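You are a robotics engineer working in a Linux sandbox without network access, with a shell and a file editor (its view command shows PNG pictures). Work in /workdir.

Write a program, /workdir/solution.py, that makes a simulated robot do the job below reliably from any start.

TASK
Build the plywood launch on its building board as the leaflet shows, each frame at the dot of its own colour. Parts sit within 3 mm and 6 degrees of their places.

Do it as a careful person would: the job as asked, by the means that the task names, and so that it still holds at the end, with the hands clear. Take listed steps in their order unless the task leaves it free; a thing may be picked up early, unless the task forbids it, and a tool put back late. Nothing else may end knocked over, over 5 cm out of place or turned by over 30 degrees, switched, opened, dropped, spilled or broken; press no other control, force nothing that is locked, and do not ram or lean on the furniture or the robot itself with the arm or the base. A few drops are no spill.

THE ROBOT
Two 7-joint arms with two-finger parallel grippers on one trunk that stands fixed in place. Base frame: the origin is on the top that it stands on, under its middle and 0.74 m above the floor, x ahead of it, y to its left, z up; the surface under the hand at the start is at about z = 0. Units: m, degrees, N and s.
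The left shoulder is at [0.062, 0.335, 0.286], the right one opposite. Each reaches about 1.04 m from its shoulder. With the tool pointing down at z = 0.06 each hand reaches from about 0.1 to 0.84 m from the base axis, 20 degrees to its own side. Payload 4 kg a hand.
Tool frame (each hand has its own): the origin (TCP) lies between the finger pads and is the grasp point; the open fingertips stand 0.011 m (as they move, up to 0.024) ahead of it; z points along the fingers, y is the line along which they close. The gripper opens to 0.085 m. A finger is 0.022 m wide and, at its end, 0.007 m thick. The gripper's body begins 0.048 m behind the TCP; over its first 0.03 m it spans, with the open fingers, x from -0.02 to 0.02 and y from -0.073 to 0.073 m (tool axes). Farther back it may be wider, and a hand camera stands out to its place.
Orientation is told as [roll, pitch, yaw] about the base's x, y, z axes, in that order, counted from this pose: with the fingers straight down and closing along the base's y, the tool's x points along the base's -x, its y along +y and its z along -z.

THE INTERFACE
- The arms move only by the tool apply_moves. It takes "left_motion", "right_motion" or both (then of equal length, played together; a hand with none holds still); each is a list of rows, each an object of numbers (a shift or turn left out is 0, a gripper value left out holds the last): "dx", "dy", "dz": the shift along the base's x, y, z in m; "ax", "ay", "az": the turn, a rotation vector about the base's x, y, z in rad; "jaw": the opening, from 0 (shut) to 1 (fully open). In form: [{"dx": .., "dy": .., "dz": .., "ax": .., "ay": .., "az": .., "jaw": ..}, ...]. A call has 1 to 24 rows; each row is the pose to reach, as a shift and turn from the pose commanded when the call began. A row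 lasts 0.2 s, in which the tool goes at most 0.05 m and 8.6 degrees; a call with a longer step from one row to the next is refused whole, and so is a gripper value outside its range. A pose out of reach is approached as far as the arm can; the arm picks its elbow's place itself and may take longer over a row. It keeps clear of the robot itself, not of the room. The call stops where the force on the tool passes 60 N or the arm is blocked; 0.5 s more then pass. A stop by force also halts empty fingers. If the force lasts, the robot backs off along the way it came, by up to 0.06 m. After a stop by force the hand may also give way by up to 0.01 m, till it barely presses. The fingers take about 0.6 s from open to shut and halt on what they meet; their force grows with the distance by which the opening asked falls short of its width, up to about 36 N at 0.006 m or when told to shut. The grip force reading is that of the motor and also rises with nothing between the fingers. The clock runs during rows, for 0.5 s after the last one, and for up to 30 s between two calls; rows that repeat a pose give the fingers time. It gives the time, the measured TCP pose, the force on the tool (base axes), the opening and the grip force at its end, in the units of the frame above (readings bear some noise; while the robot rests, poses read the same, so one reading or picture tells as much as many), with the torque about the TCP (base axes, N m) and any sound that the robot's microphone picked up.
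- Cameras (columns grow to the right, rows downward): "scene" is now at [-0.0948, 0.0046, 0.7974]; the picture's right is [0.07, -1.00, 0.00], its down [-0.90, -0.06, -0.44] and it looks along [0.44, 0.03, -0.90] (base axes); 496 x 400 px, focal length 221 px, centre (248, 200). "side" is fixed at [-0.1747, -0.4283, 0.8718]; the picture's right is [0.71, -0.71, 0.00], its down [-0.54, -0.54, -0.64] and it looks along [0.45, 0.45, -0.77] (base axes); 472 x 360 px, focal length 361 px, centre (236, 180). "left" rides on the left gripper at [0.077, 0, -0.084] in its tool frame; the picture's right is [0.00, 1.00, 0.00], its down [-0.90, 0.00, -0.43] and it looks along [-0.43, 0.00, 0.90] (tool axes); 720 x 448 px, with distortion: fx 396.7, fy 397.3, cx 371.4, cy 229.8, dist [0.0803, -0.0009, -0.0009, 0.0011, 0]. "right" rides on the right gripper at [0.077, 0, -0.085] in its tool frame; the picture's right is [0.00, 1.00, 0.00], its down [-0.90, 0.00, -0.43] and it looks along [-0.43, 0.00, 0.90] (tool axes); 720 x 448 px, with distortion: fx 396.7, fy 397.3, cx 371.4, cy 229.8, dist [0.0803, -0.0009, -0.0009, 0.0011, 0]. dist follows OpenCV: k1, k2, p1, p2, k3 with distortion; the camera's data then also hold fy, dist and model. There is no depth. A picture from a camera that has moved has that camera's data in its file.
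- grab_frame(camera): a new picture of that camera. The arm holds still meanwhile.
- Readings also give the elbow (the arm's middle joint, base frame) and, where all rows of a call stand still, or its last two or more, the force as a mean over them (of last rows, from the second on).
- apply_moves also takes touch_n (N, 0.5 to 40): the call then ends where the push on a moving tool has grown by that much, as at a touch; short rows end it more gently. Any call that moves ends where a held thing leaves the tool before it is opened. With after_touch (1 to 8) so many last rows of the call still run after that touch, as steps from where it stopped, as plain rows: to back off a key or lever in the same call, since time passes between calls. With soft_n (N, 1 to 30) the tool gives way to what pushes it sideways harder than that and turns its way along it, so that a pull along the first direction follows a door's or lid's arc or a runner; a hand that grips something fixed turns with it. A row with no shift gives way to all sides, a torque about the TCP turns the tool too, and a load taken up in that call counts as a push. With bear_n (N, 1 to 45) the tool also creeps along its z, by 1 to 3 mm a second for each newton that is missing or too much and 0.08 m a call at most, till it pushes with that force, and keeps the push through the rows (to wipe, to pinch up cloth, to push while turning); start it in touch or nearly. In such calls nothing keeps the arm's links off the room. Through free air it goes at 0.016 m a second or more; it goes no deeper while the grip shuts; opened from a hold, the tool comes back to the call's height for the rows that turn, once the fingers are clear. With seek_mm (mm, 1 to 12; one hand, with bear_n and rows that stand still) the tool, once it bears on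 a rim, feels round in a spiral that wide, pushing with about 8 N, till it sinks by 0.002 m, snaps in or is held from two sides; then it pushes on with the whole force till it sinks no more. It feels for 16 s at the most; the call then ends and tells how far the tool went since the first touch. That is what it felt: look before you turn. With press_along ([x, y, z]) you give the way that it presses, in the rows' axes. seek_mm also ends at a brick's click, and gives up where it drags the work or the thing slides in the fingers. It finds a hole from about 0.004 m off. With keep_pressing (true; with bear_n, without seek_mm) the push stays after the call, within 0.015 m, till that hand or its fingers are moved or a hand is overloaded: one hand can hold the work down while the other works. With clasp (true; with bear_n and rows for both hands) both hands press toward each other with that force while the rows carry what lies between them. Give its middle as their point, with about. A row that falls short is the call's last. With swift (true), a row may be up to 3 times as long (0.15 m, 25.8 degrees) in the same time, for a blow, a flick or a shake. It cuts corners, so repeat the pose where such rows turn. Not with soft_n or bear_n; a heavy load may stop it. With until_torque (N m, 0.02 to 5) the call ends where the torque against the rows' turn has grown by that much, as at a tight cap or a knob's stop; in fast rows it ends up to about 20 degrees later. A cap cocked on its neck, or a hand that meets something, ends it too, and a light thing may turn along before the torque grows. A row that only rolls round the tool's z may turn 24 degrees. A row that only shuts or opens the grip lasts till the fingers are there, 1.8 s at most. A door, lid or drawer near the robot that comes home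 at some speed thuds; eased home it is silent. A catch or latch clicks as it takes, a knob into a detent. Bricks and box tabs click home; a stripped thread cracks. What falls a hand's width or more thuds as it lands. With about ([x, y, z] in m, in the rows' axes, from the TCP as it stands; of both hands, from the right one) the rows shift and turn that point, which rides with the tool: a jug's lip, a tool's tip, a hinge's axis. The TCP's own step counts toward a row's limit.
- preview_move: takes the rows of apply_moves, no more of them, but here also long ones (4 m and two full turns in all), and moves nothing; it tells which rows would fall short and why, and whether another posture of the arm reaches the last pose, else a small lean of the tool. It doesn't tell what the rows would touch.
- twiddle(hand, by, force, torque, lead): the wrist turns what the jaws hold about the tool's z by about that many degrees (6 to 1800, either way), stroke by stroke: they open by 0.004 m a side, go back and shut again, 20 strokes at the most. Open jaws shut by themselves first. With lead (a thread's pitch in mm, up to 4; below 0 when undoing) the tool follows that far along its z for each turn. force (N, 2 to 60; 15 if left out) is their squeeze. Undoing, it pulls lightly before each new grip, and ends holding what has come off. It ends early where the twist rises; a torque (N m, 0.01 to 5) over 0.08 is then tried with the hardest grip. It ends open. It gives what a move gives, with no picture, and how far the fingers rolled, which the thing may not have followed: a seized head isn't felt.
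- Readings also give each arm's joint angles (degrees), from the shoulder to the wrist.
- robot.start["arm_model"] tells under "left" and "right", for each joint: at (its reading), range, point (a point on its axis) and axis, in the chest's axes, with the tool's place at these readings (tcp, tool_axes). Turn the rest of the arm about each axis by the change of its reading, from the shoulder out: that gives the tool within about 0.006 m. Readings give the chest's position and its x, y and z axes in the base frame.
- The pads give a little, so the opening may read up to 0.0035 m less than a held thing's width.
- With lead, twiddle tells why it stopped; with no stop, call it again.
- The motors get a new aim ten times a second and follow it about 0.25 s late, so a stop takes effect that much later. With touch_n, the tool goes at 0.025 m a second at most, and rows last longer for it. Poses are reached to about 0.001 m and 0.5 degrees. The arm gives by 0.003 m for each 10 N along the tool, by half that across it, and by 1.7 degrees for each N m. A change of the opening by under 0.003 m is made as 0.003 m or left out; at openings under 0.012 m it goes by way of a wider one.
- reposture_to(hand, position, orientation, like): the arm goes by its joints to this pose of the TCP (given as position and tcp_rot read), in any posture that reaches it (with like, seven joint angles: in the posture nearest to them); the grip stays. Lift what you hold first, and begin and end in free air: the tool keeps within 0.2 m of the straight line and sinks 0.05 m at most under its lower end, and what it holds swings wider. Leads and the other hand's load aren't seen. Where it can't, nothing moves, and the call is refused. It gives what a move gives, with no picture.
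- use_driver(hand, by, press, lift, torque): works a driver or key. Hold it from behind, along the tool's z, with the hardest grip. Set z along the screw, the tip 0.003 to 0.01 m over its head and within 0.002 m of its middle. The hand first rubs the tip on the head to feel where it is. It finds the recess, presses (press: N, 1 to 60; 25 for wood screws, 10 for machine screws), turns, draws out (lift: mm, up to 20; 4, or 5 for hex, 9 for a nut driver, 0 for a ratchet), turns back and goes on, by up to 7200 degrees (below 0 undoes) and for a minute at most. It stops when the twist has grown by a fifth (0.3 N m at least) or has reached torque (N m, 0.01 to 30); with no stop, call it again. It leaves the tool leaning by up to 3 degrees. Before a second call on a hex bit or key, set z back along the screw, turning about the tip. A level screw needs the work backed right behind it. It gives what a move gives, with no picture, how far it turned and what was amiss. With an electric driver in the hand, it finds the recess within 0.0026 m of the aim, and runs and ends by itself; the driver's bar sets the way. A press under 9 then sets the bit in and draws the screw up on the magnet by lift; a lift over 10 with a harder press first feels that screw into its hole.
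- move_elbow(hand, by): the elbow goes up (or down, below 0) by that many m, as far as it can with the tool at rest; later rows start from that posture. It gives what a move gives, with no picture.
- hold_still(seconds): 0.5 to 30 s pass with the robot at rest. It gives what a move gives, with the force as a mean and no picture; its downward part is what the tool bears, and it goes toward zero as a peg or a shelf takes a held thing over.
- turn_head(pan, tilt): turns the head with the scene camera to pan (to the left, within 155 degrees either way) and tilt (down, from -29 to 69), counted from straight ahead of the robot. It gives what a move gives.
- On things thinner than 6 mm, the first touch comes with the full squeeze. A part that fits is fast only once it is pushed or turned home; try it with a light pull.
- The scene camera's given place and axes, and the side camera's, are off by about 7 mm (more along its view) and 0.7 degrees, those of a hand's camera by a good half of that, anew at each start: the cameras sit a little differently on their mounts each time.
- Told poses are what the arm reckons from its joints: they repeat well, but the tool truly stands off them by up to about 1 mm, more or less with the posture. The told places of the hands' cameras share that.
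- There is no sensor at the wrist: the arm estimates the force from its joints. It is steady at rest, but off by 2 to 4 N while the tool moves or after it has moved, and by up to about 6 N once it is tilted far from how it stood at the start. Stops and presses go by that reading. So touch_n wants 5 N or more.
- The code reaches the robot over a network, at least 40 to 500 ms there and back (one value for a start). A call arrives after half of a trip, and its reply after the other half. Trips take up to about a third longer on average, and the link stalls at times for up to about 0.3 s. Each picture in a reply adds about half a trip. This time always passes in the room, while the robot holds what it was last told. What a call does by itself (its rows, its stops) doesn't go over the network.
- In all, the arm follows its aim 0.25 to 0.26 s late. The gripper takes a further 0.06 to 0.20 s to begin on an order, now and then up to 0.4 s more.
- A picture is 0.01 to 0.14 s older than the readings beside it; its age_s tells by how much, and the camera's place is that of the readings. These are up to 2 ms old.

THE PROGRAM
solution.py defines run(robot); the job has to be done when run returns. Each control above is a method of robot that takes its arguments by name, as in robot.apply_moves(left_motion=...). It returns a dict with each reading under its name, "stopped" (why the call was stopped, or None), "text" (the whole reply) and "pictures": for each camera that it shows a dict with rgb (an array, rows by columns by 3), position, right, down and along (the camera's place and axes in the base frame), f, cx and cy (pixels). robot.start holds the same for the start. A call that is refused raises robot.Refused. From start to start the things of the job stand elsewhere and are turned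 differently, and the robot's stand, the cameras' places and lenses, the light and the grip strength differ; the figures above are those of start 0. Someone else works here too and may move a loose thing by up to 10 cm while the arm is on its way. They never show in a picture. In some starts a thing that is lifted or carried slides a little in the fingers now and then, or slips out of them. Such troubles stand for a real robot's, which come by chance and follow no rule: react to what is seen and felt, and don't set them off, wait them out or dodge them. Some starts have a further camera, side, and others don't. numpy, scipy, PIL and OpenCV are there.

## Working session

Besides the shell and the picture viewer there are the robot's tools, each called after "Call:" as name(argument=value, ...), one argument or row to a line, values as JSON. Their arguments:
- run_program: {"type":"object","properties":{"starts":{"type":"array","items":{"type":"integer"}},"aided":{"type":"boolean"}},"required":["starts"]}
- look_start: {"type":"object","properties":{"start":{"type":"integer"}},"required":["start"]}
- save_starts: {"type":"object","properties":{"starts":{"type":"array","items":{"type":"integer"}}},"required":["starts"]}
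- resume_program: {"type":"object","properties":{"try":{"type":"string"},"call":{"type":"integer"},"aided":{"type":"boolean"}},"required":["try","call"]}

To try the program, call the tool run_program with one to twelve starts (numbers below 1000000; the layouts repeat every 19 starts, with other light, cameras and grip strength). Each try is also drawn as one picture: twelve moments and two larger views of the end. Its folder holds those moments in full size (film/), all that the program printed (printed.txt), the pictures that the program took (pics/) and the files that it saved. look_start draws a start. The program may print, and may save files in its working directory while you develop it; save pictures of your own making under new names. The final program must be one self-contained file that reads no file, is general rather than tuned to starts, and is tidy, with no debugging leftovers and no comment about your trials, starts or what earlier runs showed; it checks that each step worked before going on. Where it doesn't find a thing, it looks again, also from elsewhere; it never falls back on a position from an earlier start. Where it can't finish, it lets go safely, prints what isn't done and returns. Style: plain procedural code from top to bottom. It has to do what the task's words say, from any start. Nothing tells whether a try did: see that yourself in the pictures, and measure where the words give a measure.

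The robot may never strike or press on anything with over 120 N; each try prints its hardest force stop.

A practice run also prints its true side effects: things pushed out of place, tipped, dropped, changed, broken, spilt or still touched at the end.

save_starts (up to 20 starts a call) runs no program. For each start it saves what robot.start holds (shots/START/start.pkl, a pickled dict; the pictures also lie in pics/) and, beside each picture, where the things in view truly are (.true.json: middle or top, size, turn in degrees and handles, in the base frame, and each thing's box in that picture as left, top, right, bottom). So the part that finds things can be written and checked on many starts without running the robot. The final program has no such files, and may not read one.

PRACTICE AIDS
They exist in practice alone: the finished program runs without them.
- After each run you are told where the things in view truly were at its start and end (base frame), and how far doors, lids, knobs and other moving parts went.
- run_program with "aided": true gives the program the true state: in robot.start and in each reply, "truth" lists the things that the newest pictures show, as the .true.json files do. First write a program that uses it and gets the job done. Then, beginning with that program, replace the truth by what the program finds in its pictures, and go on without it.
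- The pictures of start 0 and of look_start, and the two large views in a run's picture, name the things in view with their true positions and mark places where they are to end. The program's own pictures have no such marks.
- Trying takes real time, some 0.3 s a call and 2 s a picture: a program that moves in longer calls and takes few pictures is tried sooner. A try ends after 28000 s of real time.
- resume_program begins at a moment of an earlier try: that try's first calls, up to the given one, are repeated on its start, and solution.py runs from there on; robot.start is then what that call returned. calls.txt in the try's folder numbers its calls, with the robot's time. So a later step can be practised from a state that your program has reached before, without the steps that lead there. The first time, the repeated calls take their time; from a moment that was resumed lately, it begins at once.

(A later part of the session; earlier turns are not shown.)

```bash
cd /workdir && cat p4_arm.py
```

```text
# ---------------------------------------------------------------- what the program knows as it goes

HANDS = ("left", "right")
cell = {}


class Trouble(Exception):
    """A step that didn't work out."""


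class Blocked(Trouble):
    """A move that the arm can't make."""


def other(hand):
    return HANDS[1 - HANDS.index(hand)]


def tool_pose(hand):
    reading = cell["reading"]
    rotation = Rotation.from_euler("xyz", reading[hand + "_tcp_rot"], degrees=True).as_matrix()
    return pose(reading[hand + "_position"], rotation) @ TOOL_DOWN


def joints(hand):
    return np.array(cell["reading"][hand + "_joint angles"], float)


def opening(hand):
    return float(np.clip(cell["reading"][hand + "_opening"], 0, FULL_OPENING))


# ---------------------------------------------------------------- the arms' kinematics

def arm_chain(hand, angles):
    """For rows of joint angles: a point on each joint's axis, the axes, and the tool's pose."""
    start = cell["start"]
    model = start["arm_model"][hand]
    turns = np.radians(angles - model["at"])
    R = np.tile(np.array(start["chest axes"], float).T, (len(angles), 1, 1))
    p = np.tile(np.array(start["chest position"], float), (len(angles), 1))
    points, axes = [], []
    for k, (point, axis) in enumerate(zip(np.array(model["point"]), unit(np.array(model["axis"])))):
        points.append(R @ point + p)
        axes.append(R @ axis)
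        R = R @ Rotation.from_rotvec(turns[:, k, None] * axis).as_matrix()
        p = points[-1] - R @ point
    tools = np.tile(np.eye(4), (len(angles), 1, 1))
    tools[:, :3, :3] = R @ np.array(model["tool_axes"]).T
    tools[:, :3, 3] = R @ np.array(model["tcp"]) + p
    return np.stack(points, 1), np.stack(axes, 1), tools


def shoulder(hand):
    start = cell["start"]
    return start["chest position"] + np.array(start["arm_model"][hand]["point"][0]) @ start["chest axes"]


def reach(hand, angles, goal, rounds=12):
    """From each row of joint angles, the least change that brings the tool to the goal; and whether it got there."""
    angles = np.array(angles, float)
    for _ in range(rounds):
        points, axes, tools = arm_chain(hand, angles)
        miss = np.c_[goal[:3, 3] - tools[:, :3, 3],
                     0.3 * Rotation.from_matrix(goal[:3, :3] @ tools[:, :3, :3].transpose(0, 2, 1)).as_rotvec()]
        there = np.linalg.norm(miss, axis=1) < 0.3 * MM
        if there.all():
            break
        J = np.concatenate([np.cross(axes, tools[:, None, :3, 3] - points), 0.3 * axes], 2)
        step = (J @ np.linalg.solve(J.transpose(0, 2, 1) @ J + 1e-4 * np.eye(6), miss[..., None]))[..., 0]
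        angles += np.degrees(step / np.maximum(1, abs(step).max(1, keepdims=True) / 0.6))
    return angles, there


def joint_room(hand, angles):
    """Degrees to spare at the tightest joint; the joints that turn about the links count less."""
    limits = np.array(cell["start"]["arm_model"][hand]["range"])
    return (np.minimum(angles - limits[:, 0], limits[:, 1] - angles) * [0.4, 1, 0.4, 2, 0.4, 1, 0.4]).min(1)


def arm_balls(points):
    """Middles and radii of balls that cover the arm from the shoulder to the wrist's last joint."""
    links = [(1, 3, (0, 0.25, 0.5, 0.75)), (3, 5, (0, 0.25, 0.5, 0.75)), (5, 6, (0, 0.35, 0.7, 1))]
    middles = [points[:, a] + t * (points[:, b] - points[:, a]) for a, b, steps in links for t in steps]
    return np.stack(middles, 1), np.array([65, 55, 50, 55, 70, 50, 45, 45, 60, 45, 42, 42]) * MM


# ---------------------------------------------------------------- the room

def to_segment(points, a, b):
    a, b = np.array(a, float), np.array(b, float)
    t = np.clip((points - a) @ (b - a) / ((b - a) @ (b - a)), 0, 1)
    return length(points - a - t[..., None] * (b - a))


def to_box(points, low, high):
    inside = np.minimum(points - low, high - points)
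    return length(np.minimum(inside, 0)) - np.maximum(least(inside), 0)


def to_furniture(points):
    """Distance to the two walls and to the leaflets that stand behind the building board."""
    x, y, _ = np.moveaxis(carry(inv(cell["board"]), points), -1, 0)
    room = np.minimum(x + 0.44, 0.505 - y)
    for leaflet in cell["leaflets"]:
        x, y, z = np.moveaxis(carry(inv(leaflet), points), -1, 0)
        beside, before = abs(x) - 0.213, np.maximum(0.498 * z - 0.867 * (y + 0.003), z - 0.268)
        room = np.minimum(room, np.where((beside > 0) & (before > 0), np.hypot(beside, before), np.maximum(beside, before)))
    return room


def to_column(points, hand):
    foot = shoulder(hand)
    return np.minimum(to_segment(points, (*foot[:2], 0), (*foot[:2], 0.2)) - 0.048,
                      length(points - (*foot[:2], 0.286)) - 0.068)


def to_robot(points, hand, rivals=None):
    """Distance to the head's post and to the other arm, as it stands or else in any of the rival postures."""
    post = np.minimum(to_segment(points, (-0.01, 0, 0.09), (-0.12, 0, 0.8)) - 0.03,
                      to_box(points, np.array([-0.07, -0.045, 0]), np.array([0.07, 0.045, 0.095])))
    room = np.minimum(post, to_column(points, other(hand)))
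    hand_balls = np.array([(0, 0, 0, 35), (0, 0, -45, 70), (0, 0, -120, 58), (65, 0, -110, 52), (55, 0, -155, 60)]) * MM
    if other(hand) in cell["held"]:
        thing = cell["held"][other(hand)]
        hand_balls = np.r_[hand_balls, [(*point, 0.015) for point in part_points(thing["kind"], thing["in hand"], 24)]]
    places, _, tools = arm_chain(other(hand), np.array([joints(other(hand))] if rivals is None else rivals))
    middles, radii = arm_balls(places)
    for arm, tool in zip(middles, tools):
        gaps = cdist(points.reshape(-1, 3), np.r_[arm, carry(tool, hand_balls[:, :3])]) - np.r_[radii, hand_balls[:, 3]]
        room = np.minimum(room, least(gaps).reshape(room.shape))
    return room


def arm_room(hand, angles, load, rivals=None):
    """For rows of joint angles, the room (m) about the arm and about the points that ride with the tool."""
    points, _, tools = arm_chain(hand, angles)
    middles, radii = arm_balls(points)
    arm = np.minimum(np.minimum(to_furniture(middles), to_robot(middles, hand, rivals)), middles[..., 2] - 0.09)
    arm[:, 6:] = np.minimum(arm[:, 6:], to_column(middles[:, 6:], hand))
    riders = load @ tools[:, :3, :3].transpose(0, 2, 1) + tools[:, None, :3, 3]
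    about = np.minimum(np.minimum(to_furniture(riders), to_robot(riders, hand, rivals)), to_column(riders, hand))
    return np.minimum((arm - radii)[:, 1:].min(1), about.min(1))


def best_posture(hand, goals, load, rivals=None, margin=0.009):
    """Joint angles at the first of the goals from which the arm goes best along all of them, and their cost."""
    side = 1 if hand == "left" else -1
    to_wrist = carry(goals[0], (0, 0, -0.31)) - shoulder(hand)
    bearing = np.degrees(np.arctan2(to_wrist[1], to_wrist[0]))
    last = side * (heading(goals[0] @ TOOL_DOWN) - bearing)
    seeds = [(-side * bearing + k * swing, 15 + 0.4 * abs(swing), swing, 105, 0, 60, 180 - last)
             for swing in (-75, -50, -25, -10, 0, 10, 25, 50, 75) for k in (0.4, 0.9)]
    angles, good = reach(hand, seeds, goals[0], 16)
    first = angles = (angles[good] + 180) % 360 - 180
    cost = np.zeros(len(first))
    for goal in goals:
        if not len(first):
            break
        angles, there = reach(hand, angles, goal)
        spare, room = joint_room(hand, angles), arm_room(hand, angles, load, rivals)
        elbow = arm_chain(hand, angles)[0][:, 3, 2]
        cost = np.maximum(cost, 0.1 * np.maximum(15 - spare, 0) + 60 * np.maximum(0.04 - room, 0) + 3 * (0.71 - elbow)
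                          + 0.003 * abs(angles[:, 2]))
        good = there & (spare > 4) & (room > margin)
        first, angles, cost = first[good], angles[good], cost[good]
    return (first[np.argmin(cost)], cost.min()) if len(first) else (None, np.inf)


# ---------------------------------------------------------------- things on the bench

def obstacles(without=None):
    """All that stands on the bench, as (shape, pose)."""
    return cell["fixtures"] + [(SHAPES[thing["kind"]], thing["pose"]) for thing in cell["things"]
                               if thing["pose"] is not None and thing is not without]


def cloud(things):
    return np.concatenate([carry(T, model["skin"]) for model, T in things] + [np.zeros((0, 3))])


def relief(things, step, spread):
    """A function that gives the height of the things under points, on a grid of this step; each is spread by so many cells."""
    def index(points):
        return tuple(np.moveaxis(np.clip((points[..., :2] + 1) / step, 0, len(heights) - 1).astype(int), -1, 0))

    points, heights = cloud(things), np.zeros((round(2 / step),) * 2, np.float32)
    np.maximum.at(heights, index(points), points[:, 2])
    heights = cv2.erode(cv2.dilate(heights, np.ones((2 * spread + 5,) * 2)), np.ones((5, 5)))
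    return lambda places: heights[index(places)]


def skyline():
    """A function that gives the height that the hands keep above when they travel."""
    heights = relief(obstacles(), 0.01, 3)
    return lambda places: np.maximum(heights(places), 0.05 if cell["fixtures"] else 0.11)


def bench_room(tool, width):
    """The hand's room above the mat, which the fingertips may graze."""
    return min(0.03, carry(tool, hand_corners(width))[:, 2].min() + 0.002)


def hand_room(tool, width, points, room=None):
    """The distance from the hand at this pose and opening to the nearest of the points; at most the room given, else that above the mat."""
    room = bench_room(tool, width) if room is None else room
    local = carry(inv(tool), points)
    local = local[(abs(local[:, 0]) < 0.13) & (abs(local[:, 1]) < 0.1) & (local[:, 2] < 0.055)]
    for b in hand_boxes(width) * MM:
        margin = max(room, 0)
        near = (local[:, 2] < b[5] + margin) & (local[:, 0] > b[0] - margin) & (local[:, 0] < b[1] + margin)
        room = to_box(local[near], b[0::2], b[1::2]).min(initial=room)
    return room


def part_points(kind, T, count):
    own = SHAPES[kind]["points"]
    return carry(T, own[::max(1, len(own) // count)])


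def load_with(width, kind=None, in_hand=None):
    """Points of a hand and of the part that it holds, in the tool's frame."""
    return hand_corners(width) if kind is None else np.r_[hand_corners(width), part_points(kind, in_hand, 60)]


def load_of(hand):
    thing = cell["held"].get(hand, {})
    return load_with(opening(hand), thing.get("kind"), thing.get("in hand"))


# ---------------------------------------------------------------- moving

def holds(hand, width):
    """Whether the fingers stand about as far apart as a part is wide."""
    return width - min(0.005, 0.7 * width) < opening(hand) < width + 0.004


def held_pose(hand):
    return tool_pose(hand) @ cell["held"][hand]["in hand"]


def lose_track(thing, T, fallen):
    """Notes that a part is no longer at the pose T, and whether it may have fallen over."""
    thing.update(pose=None, home=False, last=T, fallen=fallen)


def send(command, **arguments):
    try:
        cell["reading"] = getattr(cell["robot"], command)(**arguments)
    except cell["robot"].Refused as refusal:
        note("refusal", str(refusal)[:200])  # DEV
        raise Blocked(f"{command} was refused: {refusal}") from None
    if "left the tool" in (cell["reading"]["stopped"] or ""):
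        note("LEFT", cell["reading"]["stopped"])  # DEV
        cell["reading"] = cell["robot"].hold_still(seconds=1)
    for hand in list(cell["held"]):
        if not holds(hand, cell["held"][hand]["width"]):
            lose_track(cell["held"][hand], held_pose(hand), True)
            thing = cell["held"].pop(hand)
            note("LOST", cell["reading"]["stopped"], opening(hand), brief(tool_pose(hand)))  # DEV
            send("hold_still", seconds=1)
            note("then", cell["reading"]["stopped"], opening(hand))  # DEV
            raise Trouble(f"the {thing['kind']} slipped out of the fingers")
    return cell["reading"]


def rows_to(hand, goal, step):
    now = tool_pose(hand)
    way = np.r_[goal[:3, 3] - now[:3, 3], Rotation.from_matrix(goal[:3, :3] @ now[:3, :3].T).as_rotvec()]
    count = int(np.ceil(max(min(np.linalg.norm(way[:3]) / step, 24), np.linalg.norm(way[3:]) / 0.12, 1)))
    return [dict(zip(("dx", "dy", "dz", "ax", "ay", "az"), (way * k / count).tolist())) for k in range(1, count + 1)]


def move(hand, goal, step=0.03, **options):
    """A short, straight move of the tool."""
    return send("apply_moves", **{hand + "_motion": rows_to(hand, goal, step)}, **options)


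def arrived(hand, goal):
    distance, angle = difference(tool_pose(hand), goal)
    return distance < 0.006 and angle < 3


def check_arrived(hand, goal):
    if not arrived(hand, goal):
        note("SHORT", "%.3f m %.1f deg" % difference(tool_pose(hand), goal), cell["reading"][hand + "_wrist_force"])  # DEV
        raise Blocked(f"the {hand} hand didn't get there ({cell['reading']['stopped'] or 'it fell short'})")


def move_freely(hand, goal, step=0.03):
    """A move through free air; if it falls short with nothing pushing on the hand, it is made good once."""
    reading = move(hand, goal, step)
    if not arrived(hand, goal) and not reading["stopped"] and length(np.array(reading[hand + "_wrist_force"])) < 10:
        move(hand, goal, step)
    check_arrived(hand, goal)


def move_exactly(hand, goal):
    """A move that is made good till the readings agree with the goal."""
    for _ in range(3):
        move_freely(hand, goal, 0.01)
        distance, angle = difference(tool_pose(hand), goal)
        if distance < 0.0003 and angle < 0.2:
            break


def set_opening(hand, width):
    send("apply_moves", **{hand + "_motion": [{"jaw": float(np.clip(width / FULL_OPENING, 0, 1))}] * 2})


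def headroom(hand, angles, load, heights):
    """For rows of joint angles, how far the points that ride with the tool are above the things on the bench."""
    tools = arm_chain(hand, angles)[2]
    riders = load @ tools[:, :3, :3].transpose(0, 2, 1) + tools[:, None, :3, 3]
    return (riders[..., 2] - heights(riders)).min(1)


def way_is_clear(hand, start, end, load, heights):
    """Whether the arm can go straight by its joints between two postures."""
    angles = np.linspace(start, end, max(3, int(abs(end - start).max() / 4)))
    tcp = arm_chain(hand, angles)[2][:, :3, 3]
    if to_segment(tcp, tcp[0], tcp[-1] + 1e-6).max() > 0.15 or tcp[:, 2].min() < min(tcp[[0, -1], 2]) - 0.035:
        return False
    if headroom(hand, angles, load, heights).min() < 0.018:
        return False
    room = arm_room(hand, angles, load)
    return bool((room > np.minimum(0.025, np.minimum(room[0], room[-1]) - 0.002)).all())


def ladder(hand, T, start, load, heights):
    """(Pose, posture) pairs above a pose of the tool, clear of all things, that it can go straight to: right up, else aslant."""
    [start], _ = reach(hand, [start], T)
    needed = min(arm_room(hand, start[None], load)[0] - 0.002, 0.009)
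    lowest = min(headroom(hand, start[None], load, heights)[0] - 0.001, 0.02)
    for way in [UP] + [carry(turn("z", yaw), (0.8, 0, 1)) for yaw in range(0, 360, 45)]:
        rungs, angles = [], start
        for rise in np.arange(0, 0.3, 0.025):
            [angles], [there] = reach(hand, [angles], shift(*rise * way) @ T)
            above = headroom(hand, angles[None], load, heights)[0]
            if not there or joint_room(hand, angles[None])[0] < 1 or arm_room(hand, angles[None], load)[0] < needed or above < lowest:
                break
            if above > 0.02:
                rungs.append((shift(*rise * way) @ T, angles))
        if rungs:
            return rungs[:1] + rungs[1:6:2]
    return []


def plan_way(hand, goal, angles, barred):
    """The (pose, posture) pairs of a short way: straight up, on by the joints, and to straight above the goal."""
    load, heights, random = load_of(hand), skyline(), np.random.default_rng(len(barred))
    starts, ends = ladder(hand, tool_pose(hand), joints(hand), load, heights), ladder(hand, goal, angles, load, heights)
    if not starts or not ends:
        raise Blocked(f"the {hand} hand has no room to rise")
    between = starts[0][1] + random.uniform(-0.3, 1.3, (600, 1)).clip(0, 1) * (ends[0][1] - starts[0][1])
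    between += random.normal(0, 1, (600, 7)) * random.uniform(0.3, 1, (600, 1)) * [35, 25, 25, 25, 25, 25, 30]
    good = ((joint_room(hand, between) > 6) & (arm_room(hand, between, load) > 0.04) & (headroom(hand, between, load, heights) > 0.04)
            & (arm_chain(hand, between)[2][:, 2, 2] < 0.2))
    stops = starts + ends + [(arm_chain(hand, q[None])[2][0], q) for q in between[good][:80]]
    postures = np.array([q for _, q in stops])
    last = range(len(starts), len(starts) + len(ends))
    costs = abs(postures[:, None] - postures).max(2) + 40
    costs[:, last] += [200 * T[2, 3] for T, _ in ends]
    queue = [(200 * T[2, 3] + costs[k, last].min(), 200 * T[2, 3], [k]) for k, (T, _) in enumerate(starts)]
    reached = set()
    while queue:
        _, cost, way = heapq.heappop(queue)
        if way[-1] in reached or (len(way) > 1 and (any(abs(postures[way[-2:]] - leg).max() < 12 for leg in barred)
                                                    or not way_is_clear(hand, *postures[way[-2:]], load, heights))):
            continue
        if way[-1] in last:
            return [stops[k] for k in way]
        reached.add(way[-1])
        for k in set(range(len(starts), len(stops))) - reached:
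            step = cost + costs[way[-1], k]
            heapq.heappush(queue, (step + (0 if k in last else costs[k, last].min()), step, way + [k]))
    raise Blocked(f"the {hand} arm has no clear way")


def swing(hand, angles):
    """Goes by the joints to a posture; the robot tips a held thing only a little at a time, so that takes several stages."""
    ups = arm_chain(hand, np.linspace(joints(hand), angles, 20))[2][:, 2, :3]
    stages = 1 + int(length(np.diff(ups, axis=0)).sum() / 0.45) * (hand in cell["held"])
    for posture in np.linspace(joints(hand), angles, stages + 1)[1:]:
        [T] = arm_chain(hand, posture[None])[2]
        rotation = Rotation.from_matrix(T[:3, :3] @ TOOL_DOWN[:3, :3]).as_euler("xyz", degrees=True)
        send("reposture_to", hand=hand, position=T[:3, 3].tolist(), orientation=rotation.tolist(), like=posture.tolist())
        if not arrived(hand, T):
            break


def travel(hand, goal, angles=None):
    """Takes the tool up, over everything on the bench, and down to the goal."""
    if angles is None:
        angles = best_posture(hand, [goal], load_of(hand))[0]
    if angles is None:
        raise Blocked(f"the {hand} arm has no posture for the place")
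    barred = []
    while len(barred) < 5:
        way = plan_way(hand, goal, angles, barred)
        if way[0][0][2, 3] > tool_pose(hand)[2, 3] + 0.003:
            move_freely(hand, way[0][0])
        for (_, before), (T, posture) in zip(way, way[1:]):
            try:
                swing(hand, posture)
            except Blocked:
                note("refused", hand, np.round(before), np.round(posture))  # DEV
                barred.append(np.array([before, posture]))
                break
            check_arrived(hand, T)
        else:
            if way[-1][0][2, 3] > goal[2, 3] + 0.003:
                move_freely(hand, goal)
            return
    raise Blocked(f"the {hand} arm has no way that the robot takes")


def upright(position, yaw, lean=0):
    """The tool pointing down; a lean above 0 tips the fingers toward the camera's side."""
    return pose(position) @ turn("z", yaw) @ turn("y", lean) @ TOOL_DOWN


def park(hand):
    """Takes the hand up and aside, out of the other arm's way."""
    if hand == "left":
        goal = upright((0.33, cell["board"][1, 3] + 0.28, 0.3), 180)
    else:
        goal = upright((0.27, -0.6, 0.3), 130)
    if difference(tool_pose(hand), goal)[0] > 0.02:
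        travel(hand, goal)
    cell["parked"][hand] = joints(hand)


def alone(hand):
    """The other arm's posture as it will be when the hand works by itself."""
    return [cell["parked"][other(hand)]]
```

```bash
cd /workdir && cat p2b_parts.py p6_find.py
```

```text
# ---------------------------------------------------------------- the kit
# The boat's frame: x to the bow from the red station, y to port, z up from the bench.
# A part's own frame lies the same way, with its origin under its middle.

STATIONS = {"red": 0, "orange": 50, "yellow": 100, "green": 150, "blue": 200, "purple": 247}
FRAME_WIDTHS = {"red": 70, "orange": 85.2, "yellow": 98.2, "green": 92, "blue": 77, "purple": 46}


def board_shape():
    items = [prism([box(-39.7, 309.7, -64.8, 64.8)], 0, 12)]
    items += [prism([ring(9.8, x, -51.35)], 12.05, 12.05) for x in STATIONS.values()]
    items += [prism([box(x - 0.87, x + 0.87, -39.1, 57.2)], 12.05, 12.05) for x in STATIONS.values()]
    for x in (25, 175, 224):
        for s in (1, -1):
            items.append(along_x([[(s * 2.2, 12), (s * 10.2, 12), (s * 10.2, 27), (s * 3.7, 27), (s * 2.2, 25.5)]], x - 10, x + 10))
    items.append(along_y([[(-15.4, 12), (-15.4, 25.5), (-16.9, 27), (-23.4, 27), (-23.4, 12)]], -10, 10))
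    items.append(along_y([[(260.6, 12), (275, 12), (275, 24), (266.5, 24)]], -10, 10))
    return shape(items, 2.5)


def keel_shape():
    top = []
    for x in reversed(STATIONS.values()):
        top += [(x + 4.2, 36), (x + 2.2, 34), (x + 2.2, 18), (x - 2.2, 18), (x - 2.2, 34), (x - 4.2, 36)]
    outline = [(-15, 0), (260, 0), (291, 62), (269, 62), (257, 36)] + top + [(-15, 36)]
    return shape([along_y([[(x - 138, z) for x, z in outline]], -2, 2)])


def frame_shape(colour):
    w = FRAME_WIDTHS[colour] / 2
    half = [(0, 18), (2.2, 18), (2.2, 2), (4.2, 0), (0.5 * w, 0), (0.84 * w, 18.3), (w, 46.5), (w, 62)]
    if colour != "purple":
        half += [(26.2, 62), (24.2, 60), (24.2, 52), (19.8, 52), (19.8, 60), (17.8, 62)]
    if colour not in ("orange", "blue"):
        half += [(8, 62), (8, 67.5), (6.5, 69)]
    return shape([along_x([mirrored(half)], -2, 2)] + [along_x([ring(10, 0, 43)], x, x) for x in (-2.05, 2.05)])


def deck_shape(edge, middle, slots, extras):
    outline = [(x - middle, y) for x, y in edge] + [(x - middle, -y) for x, y in reversed(edge)]
    return shape([prism([outline] + [box(x - middle - 2.8, x - middle + 2.8, -8.6, 8.6) for x in slots], 0, 4)] + extras)


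def wheelhouse_shape():
    items = [prism([box(-25, 25, -22, 22), box(-22, 22, -19, 19)], 0, 44)]
    items += [along_x([box(y - 5.6, y + 5.6, 24.5, 38)], 25.05, 25.05) for y in (-13.5, 0, 13.5)]
    items += [along_y([box(x - 6, x + 6, z, 38)], y, y) for y in (-22.05, 22.05) for x, z in ((15, 24.5), (0, 24.5), (-15, 3.5))]
    return shape(items)


def keel_rack_shape():
    return shape([prism([box(-110, 110, -60, 60)], 0, 4)]
                 + [prism([box(x - 8, x + 8, y + s * 2.8, y + s * 6.6)], 4, 22) for x in (-80, 80) for y in (-45, 0, 45) for s in (1, -1)], 2.5)


def frame_rack_shape():
    return shape([prism([box(-74, 74, -94.5, 94.5)], 0, 4)]
                 + [prism([box(x + s * 3.5, x + s * 6.7, y - 22, y + 22)], 4, 14) for x in (-52.5, 0, 52.5) for y in (-65, 65) for s in (1, -1)], 2.5)


SHAPES = {
    "board": board_shape(),
    "keel rack": keel_rack_shape(),
    "frame rack": frame_rack_shape(),
    "mast stand": shape([prism([ring(14)], 0, 4), prism([ring(7)], 4, 22)]),
    "leaflet": shape([prism([box(-210, 210, 0, 305.5)], 0, 0, turn("x", 60.2))], 4),
    "leaflet stand": shape([], unseen=[along_x([[(0, 0), (152, 265), (304, 0)]], -210, 210)]),
    "next kit": shape([prism([box(553, 760, -52, 142)], 0, 15), prism([box(600, 642, 55, 135)], 0, 70),
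                       prism([box(566, 658, -50, -14)], 0, 45), prism([box(590, 760, 170, 205)], 0, 20)]
                      + [prism([box(532, 548, y, y + 85)], 0, 0.2) for y in range(-360, 490, 85)], 6),
    "keel": keel_shape(),
    **{colour + " frame": frame_shape(colour) for colour in STATIONS},
    "saddle": shape([along_x([mirrored([(0, 14), (2.25, 14), (2.25, 2), (4.25, 0), (11.8, 0), (11.8, 22)])], -19.9, 19.9),
                     prism([box(-19.9, 19.9, -11.8, 11.8)], 14, 14)]),
    "stringer": shape([along_y([mirrored([(103, 5), (105.5, 0), (113, 0), (113, 15)])], -2, 2)]),
    "aft deck": deck_shape([(-15, 35), (0, 37.5), (50, 45.6), (100, 52), (124, 52)], 54.5, (0, 100),
                           [prism([box(-12.4, 33.4, -15.9, 15.9)], 4, 17.5), prism([ring(6, 10.5)], 17.5, 31.5),
                            prism([ring(2.5, -39.5, 24)], 4, 15.3), prism([ring(2.5, -39.5, -24)], 4, 15.3)]),
    "fore deck": deck_shape([(126, 52), (150, 50.2), (200, 42.7), (247, 27.2), (293.3, 3)], 209.5, (150, 247),
                            [prism([box(-40.1, 3.1, -18.6, 18.6)], 4, 16.5)]),
    "wheelhouse": wheelhouse_shape(),
    "roof": shape([prism([box(-28.5, 28.5, -25.5, 25.5)], 7, 10), prism([box(-21.5, 21.5, -18.5, 18.5)], 0, 7),
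                   prism([ring(7.8), ring(3.3)], 10, 23.5)]),
    "funnel": shape([prism([ring(12), ring(6.4)], 0, 41.7), prism([ring(12)], 30, 30)]),
    "bollard": shape([prism([ring(6.9)], 12.7, 16), prism([ring(5.85)], 0, 12.7)], 1),
    "mast": shape([prism([ring(4.3)], 70.2, 77.4), prism([ring(2.9)], 0, 70.2)], 1),
}

# The parts in the leaflet's order, with their places (mm).
BUILD = ([("keel", 138, 0, 12)] + [(colour + " frame", x, 0, 12) for colour, x in STATIONS.items()]
         + [("saddle", 75, 0, 34), ("saddle", 125, 0, 34), ("stringer", 100, -22, 59), ("stringer", 100, 22, 59),
            ("aft deck", 54.5, 0, 74), ("fore deck", 209.5, 0, 74), ("funnel", 65, 0, 92), ("wheelhouse", 191, 0, 78),
            ("roof", 191, 0, 115), ("bollard", 15, -24, 78), ("bollard", 15, 24, 78), ("mast", 191, 0, 127)])

# For each part: the turn after which it is the same (0: any), how far (mm) above its place it is clear of the boat and
# how far above it it begins to fit in, and the part that it sits on, where that one has some play.
FITS = {
    "keel": (360, 15, 15, None), **{colour + " frame": (180, 36, 36, None) for colour in STATIONS},
    "saddle": (180, 47, 14, None), "stringer": (180, 15, 15, None), "aft deck": (360, 7, 7, None), "fore deck": (360, 7, 7, None),
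    "funnel": (0, 14, 14, "aft deck"), "wheelhouse": (360, 14, 14, "fore deck"), "roof": (180, 7, 7, "wheelhouse"),
    "bollard": (0, 12, 12, "aft deck"), "mast": (0, 12, 12, "roof"),
}

# Where a part is gripped: the place of the fingertips (mm), the closing line's turn from y (None: any),
# the part's width there (mm), and a cost for the less handy grips.
GRIPS = {
    "keel": [(-13, 0, 22, 0, 4, 0), (37, 0, 22, 0, 4, 1), (-63, 0, 22, 0, 4, 2)],
    **{colour + " frame": [(0, 0, 46, 90, 4, 0), (0, 0, 55, 90, 4, 0.8), (0, 14, 48, 90, 4, 1.5), (0, -14, 48, 90, 4, 1.5)] for colour in STATIONS},
    "saddle": [(0, 0, 8, 0, 23.8, 0), (0, 0, 15, 0, 23.8, 1), (0, 0, 15, 90, 39.8, 1)],
    "stringer": [(x, 0, 7, 0, 4, abs(x) / 40) for x in (25, -25, 0, 50, -50, 75, -75)],
    "aft deck": [(10.5, 0, 6.5, 0, 31.8, 0), (10.5, 0, 6.5, 90, 45.8, 0.5)],
    "fore deck": [(-18.5, 0, 6.5, 0, 37.2, 0), (-18.5, 0, 6.5, 90, 43.2, 0.5)],
    "wheelhouse": [(0, 0, 22, 0, 44, 0), (0, 0, 22, 90, 50, 0.3)],
    "roof": [(0, 0, 12, None, 15.6, 0.3), (0, 0, 3, 0, 51, 0), (0, 0, 3, 90, 57, 0.2)],
    "funnel": [(0, 0, 20, None, 24, 0)],
    "bollard": [(0, 0, 4, None, 14, 0), (0, 0, 9, None, 14, 1.5)],
    "mast": [(0, 0, 62, None, 8.6, 0)],
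}

# Opposite faces by which a part can be pinched however it lies: the axis across them, their places on it (mm)
# and, where they taper, by how much they may fall short of these.
PINCHES = {
    "keel": [("y", -2, 2), ("z", 0, 36)],
    **{colour + " frame": [("x", -2, 2), ("y", -width / 2, width / 2), ("z", 0, 62), ("z", 0, 69)] for colour, width in FRAME_WIDTHS.items()},
    "saddle": [("x", -19.9, 19.9), ("y", -11.8, 11.8), ("z", 0, 22)],
    "stringer": [("y", -2, 2), ("z", 5, 15)],
    "aft deck": [("x", -12.4, 33.4), ("y", -15.9, 15.9), ("y", -38.4, 38.4, 2), ("z", 0, 4), ("z", 0, 17.5)],
    "fore deck": [("x", -40.1, 3.1), ("y", -18.6, 18.6), ("y", -34, 34, 3), ("z", 0, 4), ("z", 0, 16.5)],
    "wheelhouse": [("x", -25, 25), ("y", -22, 22), ("z", 0, 44)],
    "roof": [("x", -28.5, 28.5), ("x", -21.5, 21.5), ("x", -7.8, 7.8), ("y", -25.5, 25.5), ("y", -18.5, 18.5), ("y", -7.8, 7.8), ("z", 0, 10)],
    "funnel": [("y", -12, 12), ("z", 0, 41.7)],
    "bollard": [("y", -6.9, 6.9), ("y", -5.85, 5.85), ("z", 0, 16)],
    "mast": [("y", -4.3, 4.3), ("y", -2.9, 2.9)],
}


# ---------------------------------------------------------------- the hand

TOOL_DOWN = pose(rotation=np.diag([-1.0, 1.0, -1.0]))
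CAMERA_MOUNT = pose((0.077, 0, -0.0845), np.array([[0, -0.90183, -0.43209], [1, 0, 0], [0, -0.43209, 0.90183]]))
FULL_OPENING = 0.085


def fingertip(opening):
    """How far the fingertips stand ahead of the TCP."""
    return np.sqrt(0.05715 ** 2 - (opening / 2 - 0.006) ** 2) - 0.033


def hand_boxes(opening):
    """The hand as boxes (x0, x1, y0, y1, z0, z1) in the tool's frame, in mm; those that its camera can see come first."""
    y, tip = opening / 2 / MM, fingertip(opening) / MM
    finger = [(-11, 11, y, y + 7, tip - 38, tip), (-11, 11, y, y + 13, tip - 40, tip - 6),
              (-14, 14, y, y + 30, tip - 58, tip - 39), (-19.5, 19.5, y - 1, y + 13, -70, tip - 48),
              (-14, 14, y + 13, 60 + y / 3, -80, tip - 56)]
    return np.array(finger + [(a, b, -d, -c, e, f) for a, b, c, d, e, f in finger]
                    + [(-20, 20, -42, 42, -100, -48), (-38, 38, -38, 38, -170, -96), (-56, -32, -20, 20, -124, -81),
                       (38, 98, -22, 22, -130, -81), (30, 80, -46, 46, -175, -128)])


def hand_shape(opening, boxes=10):
    return shape([], unseen=[prism([box(a - 1, b + 1, c - 0.3, d + 0.3)], e, f + 1) for a, b, c, d, e, f in hand_boxes(opening)[:boxes]])


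def hand_corners(opening):
    return hand_boxes(opening)[:, [(x, y, z) for x in (0, 1) for y in (2, 3) for z in (4, 5)]].reshape(-1, 3) * MM


@functools.cache
def hand_edges(opening):
    """Points along the edges of the hand's boxes."""
    pairs = [(a, a + bit) for a in range(8) for bit in (1, 2, 4) if not a & bit]
    return np.concatenate([np.linspace(corners[a], corners[b], int(length(corners[b] - corners[a]) / 0.005) + 2)
                           for corners in hand_corners(opening).reshape(-1, 8, 3) for a, b in pairs])


# ---------------------------------------------------------------- finding things

# Lowest and highest redness, blueness and lightness: logarithms, with grey at 0 and the mat's lightness at 0.
COLOURS = {
    "wood": ((0.08, -0.65, -9), (0.5, -0.1, 9)), "brown": ((0.08, -0.65, -9), (0.6, -0.1, 0.2)),
    "red": ((0.45, -0.3, -9), (9, 0.25, 9)), "orange": ((0.15, -9, 0.1), (0.8, -0.3, 9)),
    "yellow": ((-0.1, -9, 0), (0.25, -0.5, 9)), "green": ((-9, -9, 0.1), (-0.25, -0.26, 9)),
    "blue": ((-9, 0.22, -9), (0, 9, 9)), "purple": ((0.1, 0.22, -9), (9, 9, 9)),
    "light": ((-0.15, -0.12, -0.1), (0.12, 0.15, 9)), "black": ((-0.22, -0.14, -9), (0.15, 0.15, 0.05)),
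    "not green": ((-0.25, -9, -9), (9, 9, 9)),
}

# The redness and blueness of the frames' dots.
DOTS = {"red": (1.0, -0.16), "orange": (0.48, -0.65), "yellow": (0.18, -1.2), "green": (-0.45, -0.5), "blue": (-0.36, 0.58), "purple": (0.5, 0.63)}

# For a thing that stands upright: its top's colour and height (mm), and the turn after which its outline is the same.
LOOKS = {
    "keel rack": ("not green", 4, 180), "frame rack": ("not green", 4, 180),
    "keel": ("wood", 30, 360), "stringer": ("brown", 12, 180),
    **{colour + " frame": (colour, 62, 180) for colour in STATIONS},
    "aft deck": ("wood", 4, 360), "fore deck": ("wood", 4, 360), "roof": ("red", 10, 180), "wheelhouse": ("light", 44, 180),
    "saddle": ("light", 22, 180), "funnel": ("black", 42, 0), "bollard": ("black", 15, 0), "mast": ("light", 76, 0),
}


def tints(view):
    if "tints" not in view:
        rgb = cv2.GaussianBlur(view["rgb"].astype(np.float32), (0, 0), 0.7) + 2
        mat = (rgb[..., 1] > 1.2 * rgb[..., 0]) & (rgb[..., 1] > 1.03 * rgb[..., 2]) & (view["blocked"] == 0)
        if mat.mean() > 0.03:
            cell["mat"][view["camera"]] = np.median(rgb[mat], 0)
        r, g, b = np.moveaxis(np.log(rgb / cell["mat"][view["camera"]]), -1, 0)
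        view["tints"] = np.dstack([r - g - 0.46, b - g - 0.19, g])
    return view["tints"]


def plan_view(views, colour, known, middle, reach, step, z):
    """A map from above of how much the level z shows the colour (1) or doesn't (-1), in all the views."""
    size = tuple(8 * int(2 * r / step / 8 + 1) for r in reach)
    x, y = np.meshgrid(*[m - r + (np.arange(n // 8) * 8 + 3.5) * step for m, r, n in zip(middle, reach, size)])
    places = np.stack([x, y, np.full(x.shape, z)], -1)
    total, weight, worst = np.zeros(size[::-1]), np.zeros(size[::-1]), np.ones(size[::-1])
    for view, taken in zip(views, known):
        pixels = cv2.resize(project(view, places).astype(np.float32), size)
        both = np.dstack([np.where(cv2.inRange(tints(view), *COLOURS[colour]), 1, -1) * (taken == 0), taken == 0]).astype(np.float32)
        shows, seen = np.moveaxis(cv2.remap(both, pixels, None, cv2.INTER_LINEAR), -1, 0)
        total, weight, worst = total + shows, weight + seen, np.minimum(worst, shows + 1 - seen)
    return (np.minimum(weight, 1) * (0.7 * total / np.maximum(weight, 1e-6) + 0.3 * worst)).astype(np.float32)


def likely_places(kind, rest, views, known, middle, reach):
    """The best few (merit, pose) at which the outline of the thing, resting so, fits the colours in the views."""
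    colour, top, period = LOOKS[kind]
    step = 0.003 if kind.endswith(("rack", "deck")) else 0.0015
    chart = plan_view(views, colour, known, middle, reach, step, carry(rest, (0, 0, top * MM))[2])
    radius = np.linalg.norm(carry(rest, SHAPES[kind]["points"])[:, :2], axis=1).max()
    half = int(radius / step) + 6
    merit, yaws = np.full(chart.shape, -9.0), np.zeros(chart.shape)
    for yaw in np.linspace(0, period, 1 + int(np.radians(period) * radius / step / 2), endpoint=False):
        T = turn("z", yaw) @ rest
        fine = paint(np.zeros((6 * half + 3,) * 2, np.uint8), SHAPES[kind]["solids"][:1], lambda p: 3 * (carry(T, p)[:, :2] / step + half) + 1)
        inside, around = [cv2.resize(m.astype(np.float32), (2 * half + 1,) * 2, interpolation=cv2.INTER_AREA)
                          for m in (fine, grown(fine, 11) - grown(fine, 3))]
        match = cv2.filter2D(chart, -1, 0.6 * inside / inside.sum() - 0.4 * around / around.sum(), borderType=cv2.BORDER_CONSTANT)
        yaws[match > merit] = yaw
        merit = np.maximum(merit, match)
    places = []
    while len(places) < 4 and merit.max() > 0.3:
        r, c = np.unravel_index(np.argmax(merit), merit.shape)
        T = shift(*(middle[:2] - reach + step * np.array([c, r]))) @ turn("z", yaws[r, c]) @ rest
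        places.append((merit[r, c], T))
        taken = paint(np.zeros(merit.shape, np.uint8), SHAPES[kind]["solids"][:1], lambda p: (carry(T, p)[:, :2] - middle[:2] + reach) / step)
        taken[r, c] = 1
        merit[grown(taken, 4) > 0] = -9
    return places


def settle(kind, T, views, screens, ranges):
    """A resting thing's pose, fitted to its edges, and the share of them that the views show."""
    model = SHAPES[kind]
    views = [view for view in views if len(edges_in_view(view, model, T, screens)[0]) > 20]
    if not views:
        return T, 0.0
    spreads = np.maximum(ranges, [0, 0, 0.0004, 0.003, 0.003, 1e-6])
    level = pose(T[:3, 3]) @ turn("z", heading(T))

    def place(x):
        return level @ nudge(x) @ inv(level) @ T

    x, share, _ = fit([(view, model, place) for view in views], spreads, ranges, screens)
    return place(x), share


def leeway(kind):
    """How far a thing may lie from a first guess, along and about its axes."""
    if kind == "stringer":
        return np.array([0.012, 0.003, 0.007, 0, 0.06, 0.02])
    if kind == "keel":
        return np.array([0.025, 0.004, 0, 0, 0, 0.015])
    return np.array([0.005, 0.005, 0, 0, 0, 0.04 if LOOKS[kind][2] else 0])


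def bow_first(T, views, screens):
    """How clearly the views show the wheelhouse's dark windows and doors as at this pose (below 0: as turned round)."""
    dark = np.array([(25.1, y, 31) for y in (-13.5, 0, 13.5)] + [(-15, y, z) for y in (-22.1, 22.1) for z in (9, 16)]) * MM
    contrast = 0
    for view in views:
        for way, sign in ((T, -1), (T @ turn("z", 180), 1)):
            points, wall = carry(way, dark), carry(way, dark * [1, 1, 0] + [0, 0, 0.041])
            pixels = project(view, np.stack([points, wall]))
            seen = in_picture(view, pixels, 2).all(0) & (np.linalg.norm(pixels[0] - pixels[1], axis=1) > 500 * np.linalg.norm(points - wall, axis=1))
            for places in (points, wall):
                seen &= ~hidden(view["pose"][:3, 3], places, [(SHAPES["wheelhouse"], T)] + view["screens"] + screens)
            lightness = sample(tints(view), pixels)[..., 2]
            contrast += sign * np.minimum(lightness[0] - lightness[1], 0)[seen].sum()
    return contrast


def wrong_dot(kind, T, views, screens):
    """Whether the thing is a frame and the views show a dot of another colour than its own at this pose."""
    shades = []
    for view, side in itertools.product(views, (1, -1) if kind.endswith("frame") else ()):
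        eye, points = view["pose"][:3, 3], carry(T, np.array([(2.1 * side, y, z) for y, z in ring(7.3, 0, 43)]) * MM)
        if side * T[:3, 0] @ unit(eye - points[0]) > 0.25 and length(eye - points[0]) < 0.55:
            pixels = project(view, points)
            seen = in_picture(view, pixels, 3) & ~hidden(eye, points, screens + view["screens"])
            shades += list(sample(tints(view), pixels[None])[0, seen, :2])
    return len(shades) > 10 and min(DOTS, key=lambda colour: length(np.median(shades, 0) - DOTS[colour])) != kind.split()[0]


def find(kind, views, rests, others, middle, reach, slots=()):
    """Looks for a thing in the pictures, within reach (x, y) of the middle and in the slots; gives its pose and how sure that is."""
    masked = others + (cell["fixtures"] if LOOKS[kind][0] in ("light", "black", "not green") else [])
    known = [view["blocked"] | grown(silhouette(view, masked), 1) for view in views]
    places = [place for rest in rests for place in likely_places(kind, rest, views, known, middle, np.array(reach))]
    places = sorted(places, key=lambda place: -place[0])[:4] + [(0.4, T) for T in slots]
    if kind == "keel":
        places = places[:2] + [(merit, T @ turn("z", 180)) for merit, T in places[:2]]
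    best, sure = None, 0.0
    for merit, T in places:
        if merit > sure:
            T, share = settle(kind, T, views, others + cell["fixtures"], leeway(kind))
            if merit * share > sure and not wrong_dot(kind, T, views, others):
                best, sure = T, merit * share
    return best, sure
```

```bash
cd /workdir && grep -h -A2 "shove" runs/021_start*/notes.txt | cut -c1-170 | head -90; cat sm.py
```

```text
 146  396 shove red frame left [-215.3 -82.0 33.7 | -0.0 25.0 159.9] [16. 44.  0.]
 150  443   touched None [0.2 0.2 0.2 | 0.2 -0.2 0.2] [-1.4, 2.8, -0.2]
 151  446   slid stopped in row 12  [-0.4 9.1 -1.0 | 0.4 -0.1 -0.4] [-1.5, 2.2, 0.2]
--
 247  666 shove orange frame right [24.4 -79.8 35.2 | -0.0 0.0 159.9] [11. 29.  0.]
 253  719   touched None [-0.2 -0.2 0.1 | -0.0 0.1 0.4] [0.5, -2.0, 0.0]
 254  721   slid None [-0.6 0.9 -0.7 | -0.2 -0.1 -0.1] [-0.4, 0.6, 3.0]
--
1055 2770 shove stringer left [-59.6 256.2 23.3 | -0.0 -0.0 79.9] [31. -5.  0.]
1061 2822   touched None [0.1 0.5 -0.2 | 0.2 -0.2 -0.1] [-1.0, 2.0, -0.4]
1062 2824   slid None [-0.0 -0.4 -0.3 | -0.3 0.3 0.4] [-2.0, 1.5, -1.0]
--
1093 2916 shove stringer right [-32.6 250.8 23.3 | -0.0 -0.0 79.9] [31. -5.  0.]
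1099 2969   touched None [-0.3 0.1 -0.4 | 0.0 0.3 0.1] [-1.3, -2.2, 2.4]
1100 2971   slid None [0.0 1.9 -0.5 | -0.1 0.0 -0.1] [-1.3, 0.0, 4.0]
--
1271 3415 shove aft deck right [360.1 33.3 23.4 | 0.0 -0.0 9.9] [11.  2.  0.]
1275 3456   touched None [-0.0 0.3 -0.6 | 0.0 -0.1 0.4] [-1.6, -3.6, 3.8]
1276 3457   slid stopped in row 3 ( [7.8 -0.3 -0.5 | 0.0 -0.1 0.2] [-1.4, -4.0, 4.7]
--
1397 3742 shove fore deck right [236.8 173.7 27.8 | -0.0 -0.0 59.9] [ 96. -56.   0.]
1401 3783   touched None [-0.1 -0.1 -0.2 | 0.0 0.1 -0.3] [-2.0, -1.9, -0.7]
1402 3789   slid None [-0.3 0.3 -0.2 | -0.1 0.0 0.2] [-0.7, -0.3, -1.5]
--
1630 4374 shove roof right [157.5 -18.4 148.3 | 0.0 -0.0 9.9] [66. 12.  0.]
1633 4418   touched None [0.3 0.7 -0.2 | 0.0 0.0 -0.1] [-1.6, -1.3, -1.1]
1634 4422   slid None [0.4 -0.6 -2.5 | -0.1 0.1 -0.1] [-3.8, 0.4, 4.5]
--
 534 1377 shove yellow frame right [-99.4 84.8 27.3 | -0.0 0.0 -59.8] [-16. -10.   0.]
 540 1416   touched None [-0.2 0.2 -0.6 | 0.0 0.0 0.0] [1.5, -0.5, 4.6]
 541 1418   slid None [-0.1 0.3 -0.4 | 0.0 0.0 0.0] [2.4, -2.9, 3.6]
--
 808 2138 shove blue frame right [97.9 -142.0 62.3 | -0.0 -25.0 -109.8] [16. 44.  0.]
 811 2179   touched None [-0.6 0.2 -0.1 | -0.2 0.2 -0.2] [2.2, 0.3, 2.4]
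 812 2181   slid stopped in row 6 ( [-31.1 -1.1 12.5 | 0.2 0.7 -0.5] [-0.1, 0.3, 4.7]
--
1110 2954 shove saddle left [-112.3 199.0 23.3 | 0.0 0.0 -29.8] [16. -9. -0.]
1114 2991   touched None [0.0 0.0 -0.4 | 0.0 0.1 0.1] [-0.4, -3.0, 2.2]
1115 2993   slid stopped in row 4 ( [9.5 -0.7 -0.5 | 0.1 0.0 0.2] [-2.2, -3.6, 4.0]
--
1391 3720 shove aft deck right [200.8 62.5 45.3 | 0.0 -0.0 100.2] [109.  20.  -0.]
1395 3762   touched None [-0.5 -0.8 0.2 | -0.2 0.0 -0.4] [2.4, 1.6, 4.2]
1396 3767   slid None [-0.3 0.7 -0.4 | 0.2 0.0 0.1] [0.0, 1.8, 1.0]
--
1505 4047 shove fore deck right [279.8 179.0 31.3 | 0.0 0.0 -29.8] [ 75. -43.  -0.]
1509 4080   touched None [0.3 0.4 0.1 | 0.1 0.0 0.4] [1.0, 1.3, 2.8]
1510 4086   slid None [0.1 -0.4 0.2 | 0.1 0.1 -0.1] [3.0, 1.5, 2.2]
--
1942 5190 shove bollard right [-0.8 -6.9 109.3 | -0.0 0.0 -89.8] [  0. -67.  -0.]
1947 5240   touched None [0.8 0.3 -0.6 | 0.3 -0.1 0.1] [1.7, -1.5, 2.7]
1948 5244   slid None [0.3 0.3 -0.0 | -0.1 0.0 0.0] [3.1, 1.3, 0.1]
--
 349  924 shove orange frame right [-123.9 180.3 27.3 | 0.0 -0.0 0.0] [  0. -87.  -0.]
 355  976   touched None [-0.4 -0.5 1.7 | 0.0 0.2 -0.4] [0.5, 0.8, 1.5]
 356  978   slid stopped in row 8 ( [-0.7 66.5 -0.6 | -0.2 0.4 -0.1] [1.6, 0.8, 1.8]
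--
 385 1066 shove orange frame right [-123.9 162.7 27.1 | 0.0 -0.0 0.0] [  0. -47.  -0.]
 391 1117   touched None [-0.8 0.2 0.4 | -0.0 0.3 -0.0] [0.5, 0.7, 1.3]
 392 1120   slid None [0.5 -0.4 -1.0 | 0.0 -0.1 -0.0] [0.9, 0.4, -0.6]
--
1463 4277 shove stringer right [-70.7 -104.9 23.3 | 0.0 -0.0 -10.0] [ 86. -15.   0.]
1468 4320 TROUBLE the stringer lay badly and was pushed along
1478 4354 fallen stringer 0.99 [38.6 -133.8 2.8 | 90.0 0.0 172.8]
--
1491 4413 shove stringer left [185.4 -105.6 23.3 | -0.0 0.0 -170.0] [-66. -12.  -0.]
1497 4457   touched None [0.2 -0.3 -0.8 | -0.1 0.2 -0.0] [1.6, -2.6, 1.3]
1498 4461   slid None [0.7 0.1 -0.5 | -0.1 0.3 0.0] [0.4, -5.2, 3.1]
--
1587 4765 shove stringer right [-101.9 -79.5 23.3 | 0.0 -0.0 -10.0] [19. -3.  0.]
1591 4807   touched None [0.3 0.3 -0.6 | -0.1 0.0 -0.1] [0.5, -0.5, 4.6]
1592 4809   slid None [1.6 0.2 -0.7 | 0.4 0.4 0.4] [1.1, 4.2, 3.1]
--
  64  245 shove keel right [141.8 -3.4 35.0 | -0.0 0.0 110.0] [-6. 18. -0.]
  67  291   touched None [0.6 -0.2 -0.9 | 0.1 0.0 -0.3] [0.8, -0.5, 1.3]
  68  293   slid stopped in row 4 ( [9.7 0.8 -0.7 | -0.0 0.1 -0.0] [0.8, -0.2, 3.4]
--
 396 1221 shove yellow frame right [-99.9 191.6 23.1 | 0.0 -0.0 -30.0] [ 41. -24.   0.]
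 402 1265   touched None [0.3 -0.3 -0.6 | -0.4 -0.1 0.1] [0.3, -0.9, -0.6]
 403 1268   slid stopped in row 10  [16.7 0.8 -0.5 | -0.0 -0.2 0.1] [-0.2, -1.5, -0.1]
--
 720 2104 shove purple frame right [309.2 27.5 35.4 | 0.0 0.0 -120.0] [-27.  16.  -0.]
 724 2152   touched None [-0.2 -0.4 -0.5 | -0.1 0.0 0.1] [1.4, -2.1, 3.8]
 725 2153   slid stopped in row 3 ( [-0.5 29.0 -0.7 | -0.3 0.0 0.1] [2.2, -1.0, -0.4]
--
 954 2747 shove saddle right [139.2 -128.7 23.4 | -0.0 -0.0 30.0] [10.  5.  0.]
 958 2789   touched None [-0.5 0.5 -0.4 | -0.1 0.0 0.0] [2.0, -1.6, 4.3]
 959 2790   slid stopped in row 3 ( [5.3 0.1 -0.6 | -0.1 0.2 0.0] [0.1, -1.5, -0.3]
--
1093 3172 shove stringer right [2.7 93.1 23.3 | -0.0 -0.0 80.0] [11. -2.  0.]
1097 3211   touched None [0.5 -0.2 -0.5 | 0.1 0.0 -0.1] [0.1, -1.8, 1.1]
"""sm.py RUN: one line for each part that had trouble"""
import sys,re,glob
for f in sorted(glob.glob('runs/%s*/notes.txt'%sys.argv[1])):
    print(f.split('/')[1]); parts=[]
    for l in open(f):
        if not l[:4].strip().isdigit(): continue
        c,t=l[:4].strip(),l[10:].strip()
        if t.startswith('=== part'): parts.append([c+' '+' '.join(t.split()[2:]).split(' call')[0]+':']); continue
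        if not parts: parts.append(['survey:'])
        p=parts[-1]; nums=lambda s:','.join('%d'%round(float(x)) for x in re.findall(r'-?\d+\.\d+',s))
        if t.startswith('DROP'): p.append('D')
        elif t.startswith('LOST'): p.append('' if p[-1]=='D' else 'SLIP@'+c)
        elif t.startswith('closer'): p.append('[%s %s]'%(re.search(r'(True|False) (\S+)',t)[2],nums(t.split('[')[1].split(']')[0])))
        elif t.startswith('fallen') and float(t.split('[')[0].split()[-1])<.45: p.append('unseen')
        elif t.startswith('grip'): p.append('g%s/%d'%(t.split(' w ')[1].split()[0].replace('.0',''),round(float(t.split('cost ')[1].split()[0]))))
        elif t.startswith('meet'): p.append('H%d'%round(float(t.split()[1])))
        elif t.startswith('aside'): p.append('A')
        elif t.startswith('FORCED'): p.append('f')
        elif t.startswith('shove'): p.append('P(%s)'%','.join(t.split('[')[-1].replace('.','').replace(']','').split()[:2]))
        elif t.startswith('slid') and 'stopped' in t: p.append('stuck')
        elif t.startswith('SKIP'): p.append('SKIP')
        elif t.startswith('gap') and float(t.split()[1])>3: p.append(t.replace(' ',''))
        elif t.startswith('done'): p.append('ok')
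        elif t.startswith('TROUBLE') and not re.search('slipped|pushed along|another grip',t): p.append('!%s %s!'%(c,re.sub(r'\bthe ','',t[8:])[:48]))
    for p in parts:
        s=' '.join(x for x in p if x)
        if re.search(r'\bD\b|!|SLIP|gap',s) : print('  ',s)
    print('   last:',parts[-1][0],parts[-1][-1])
```

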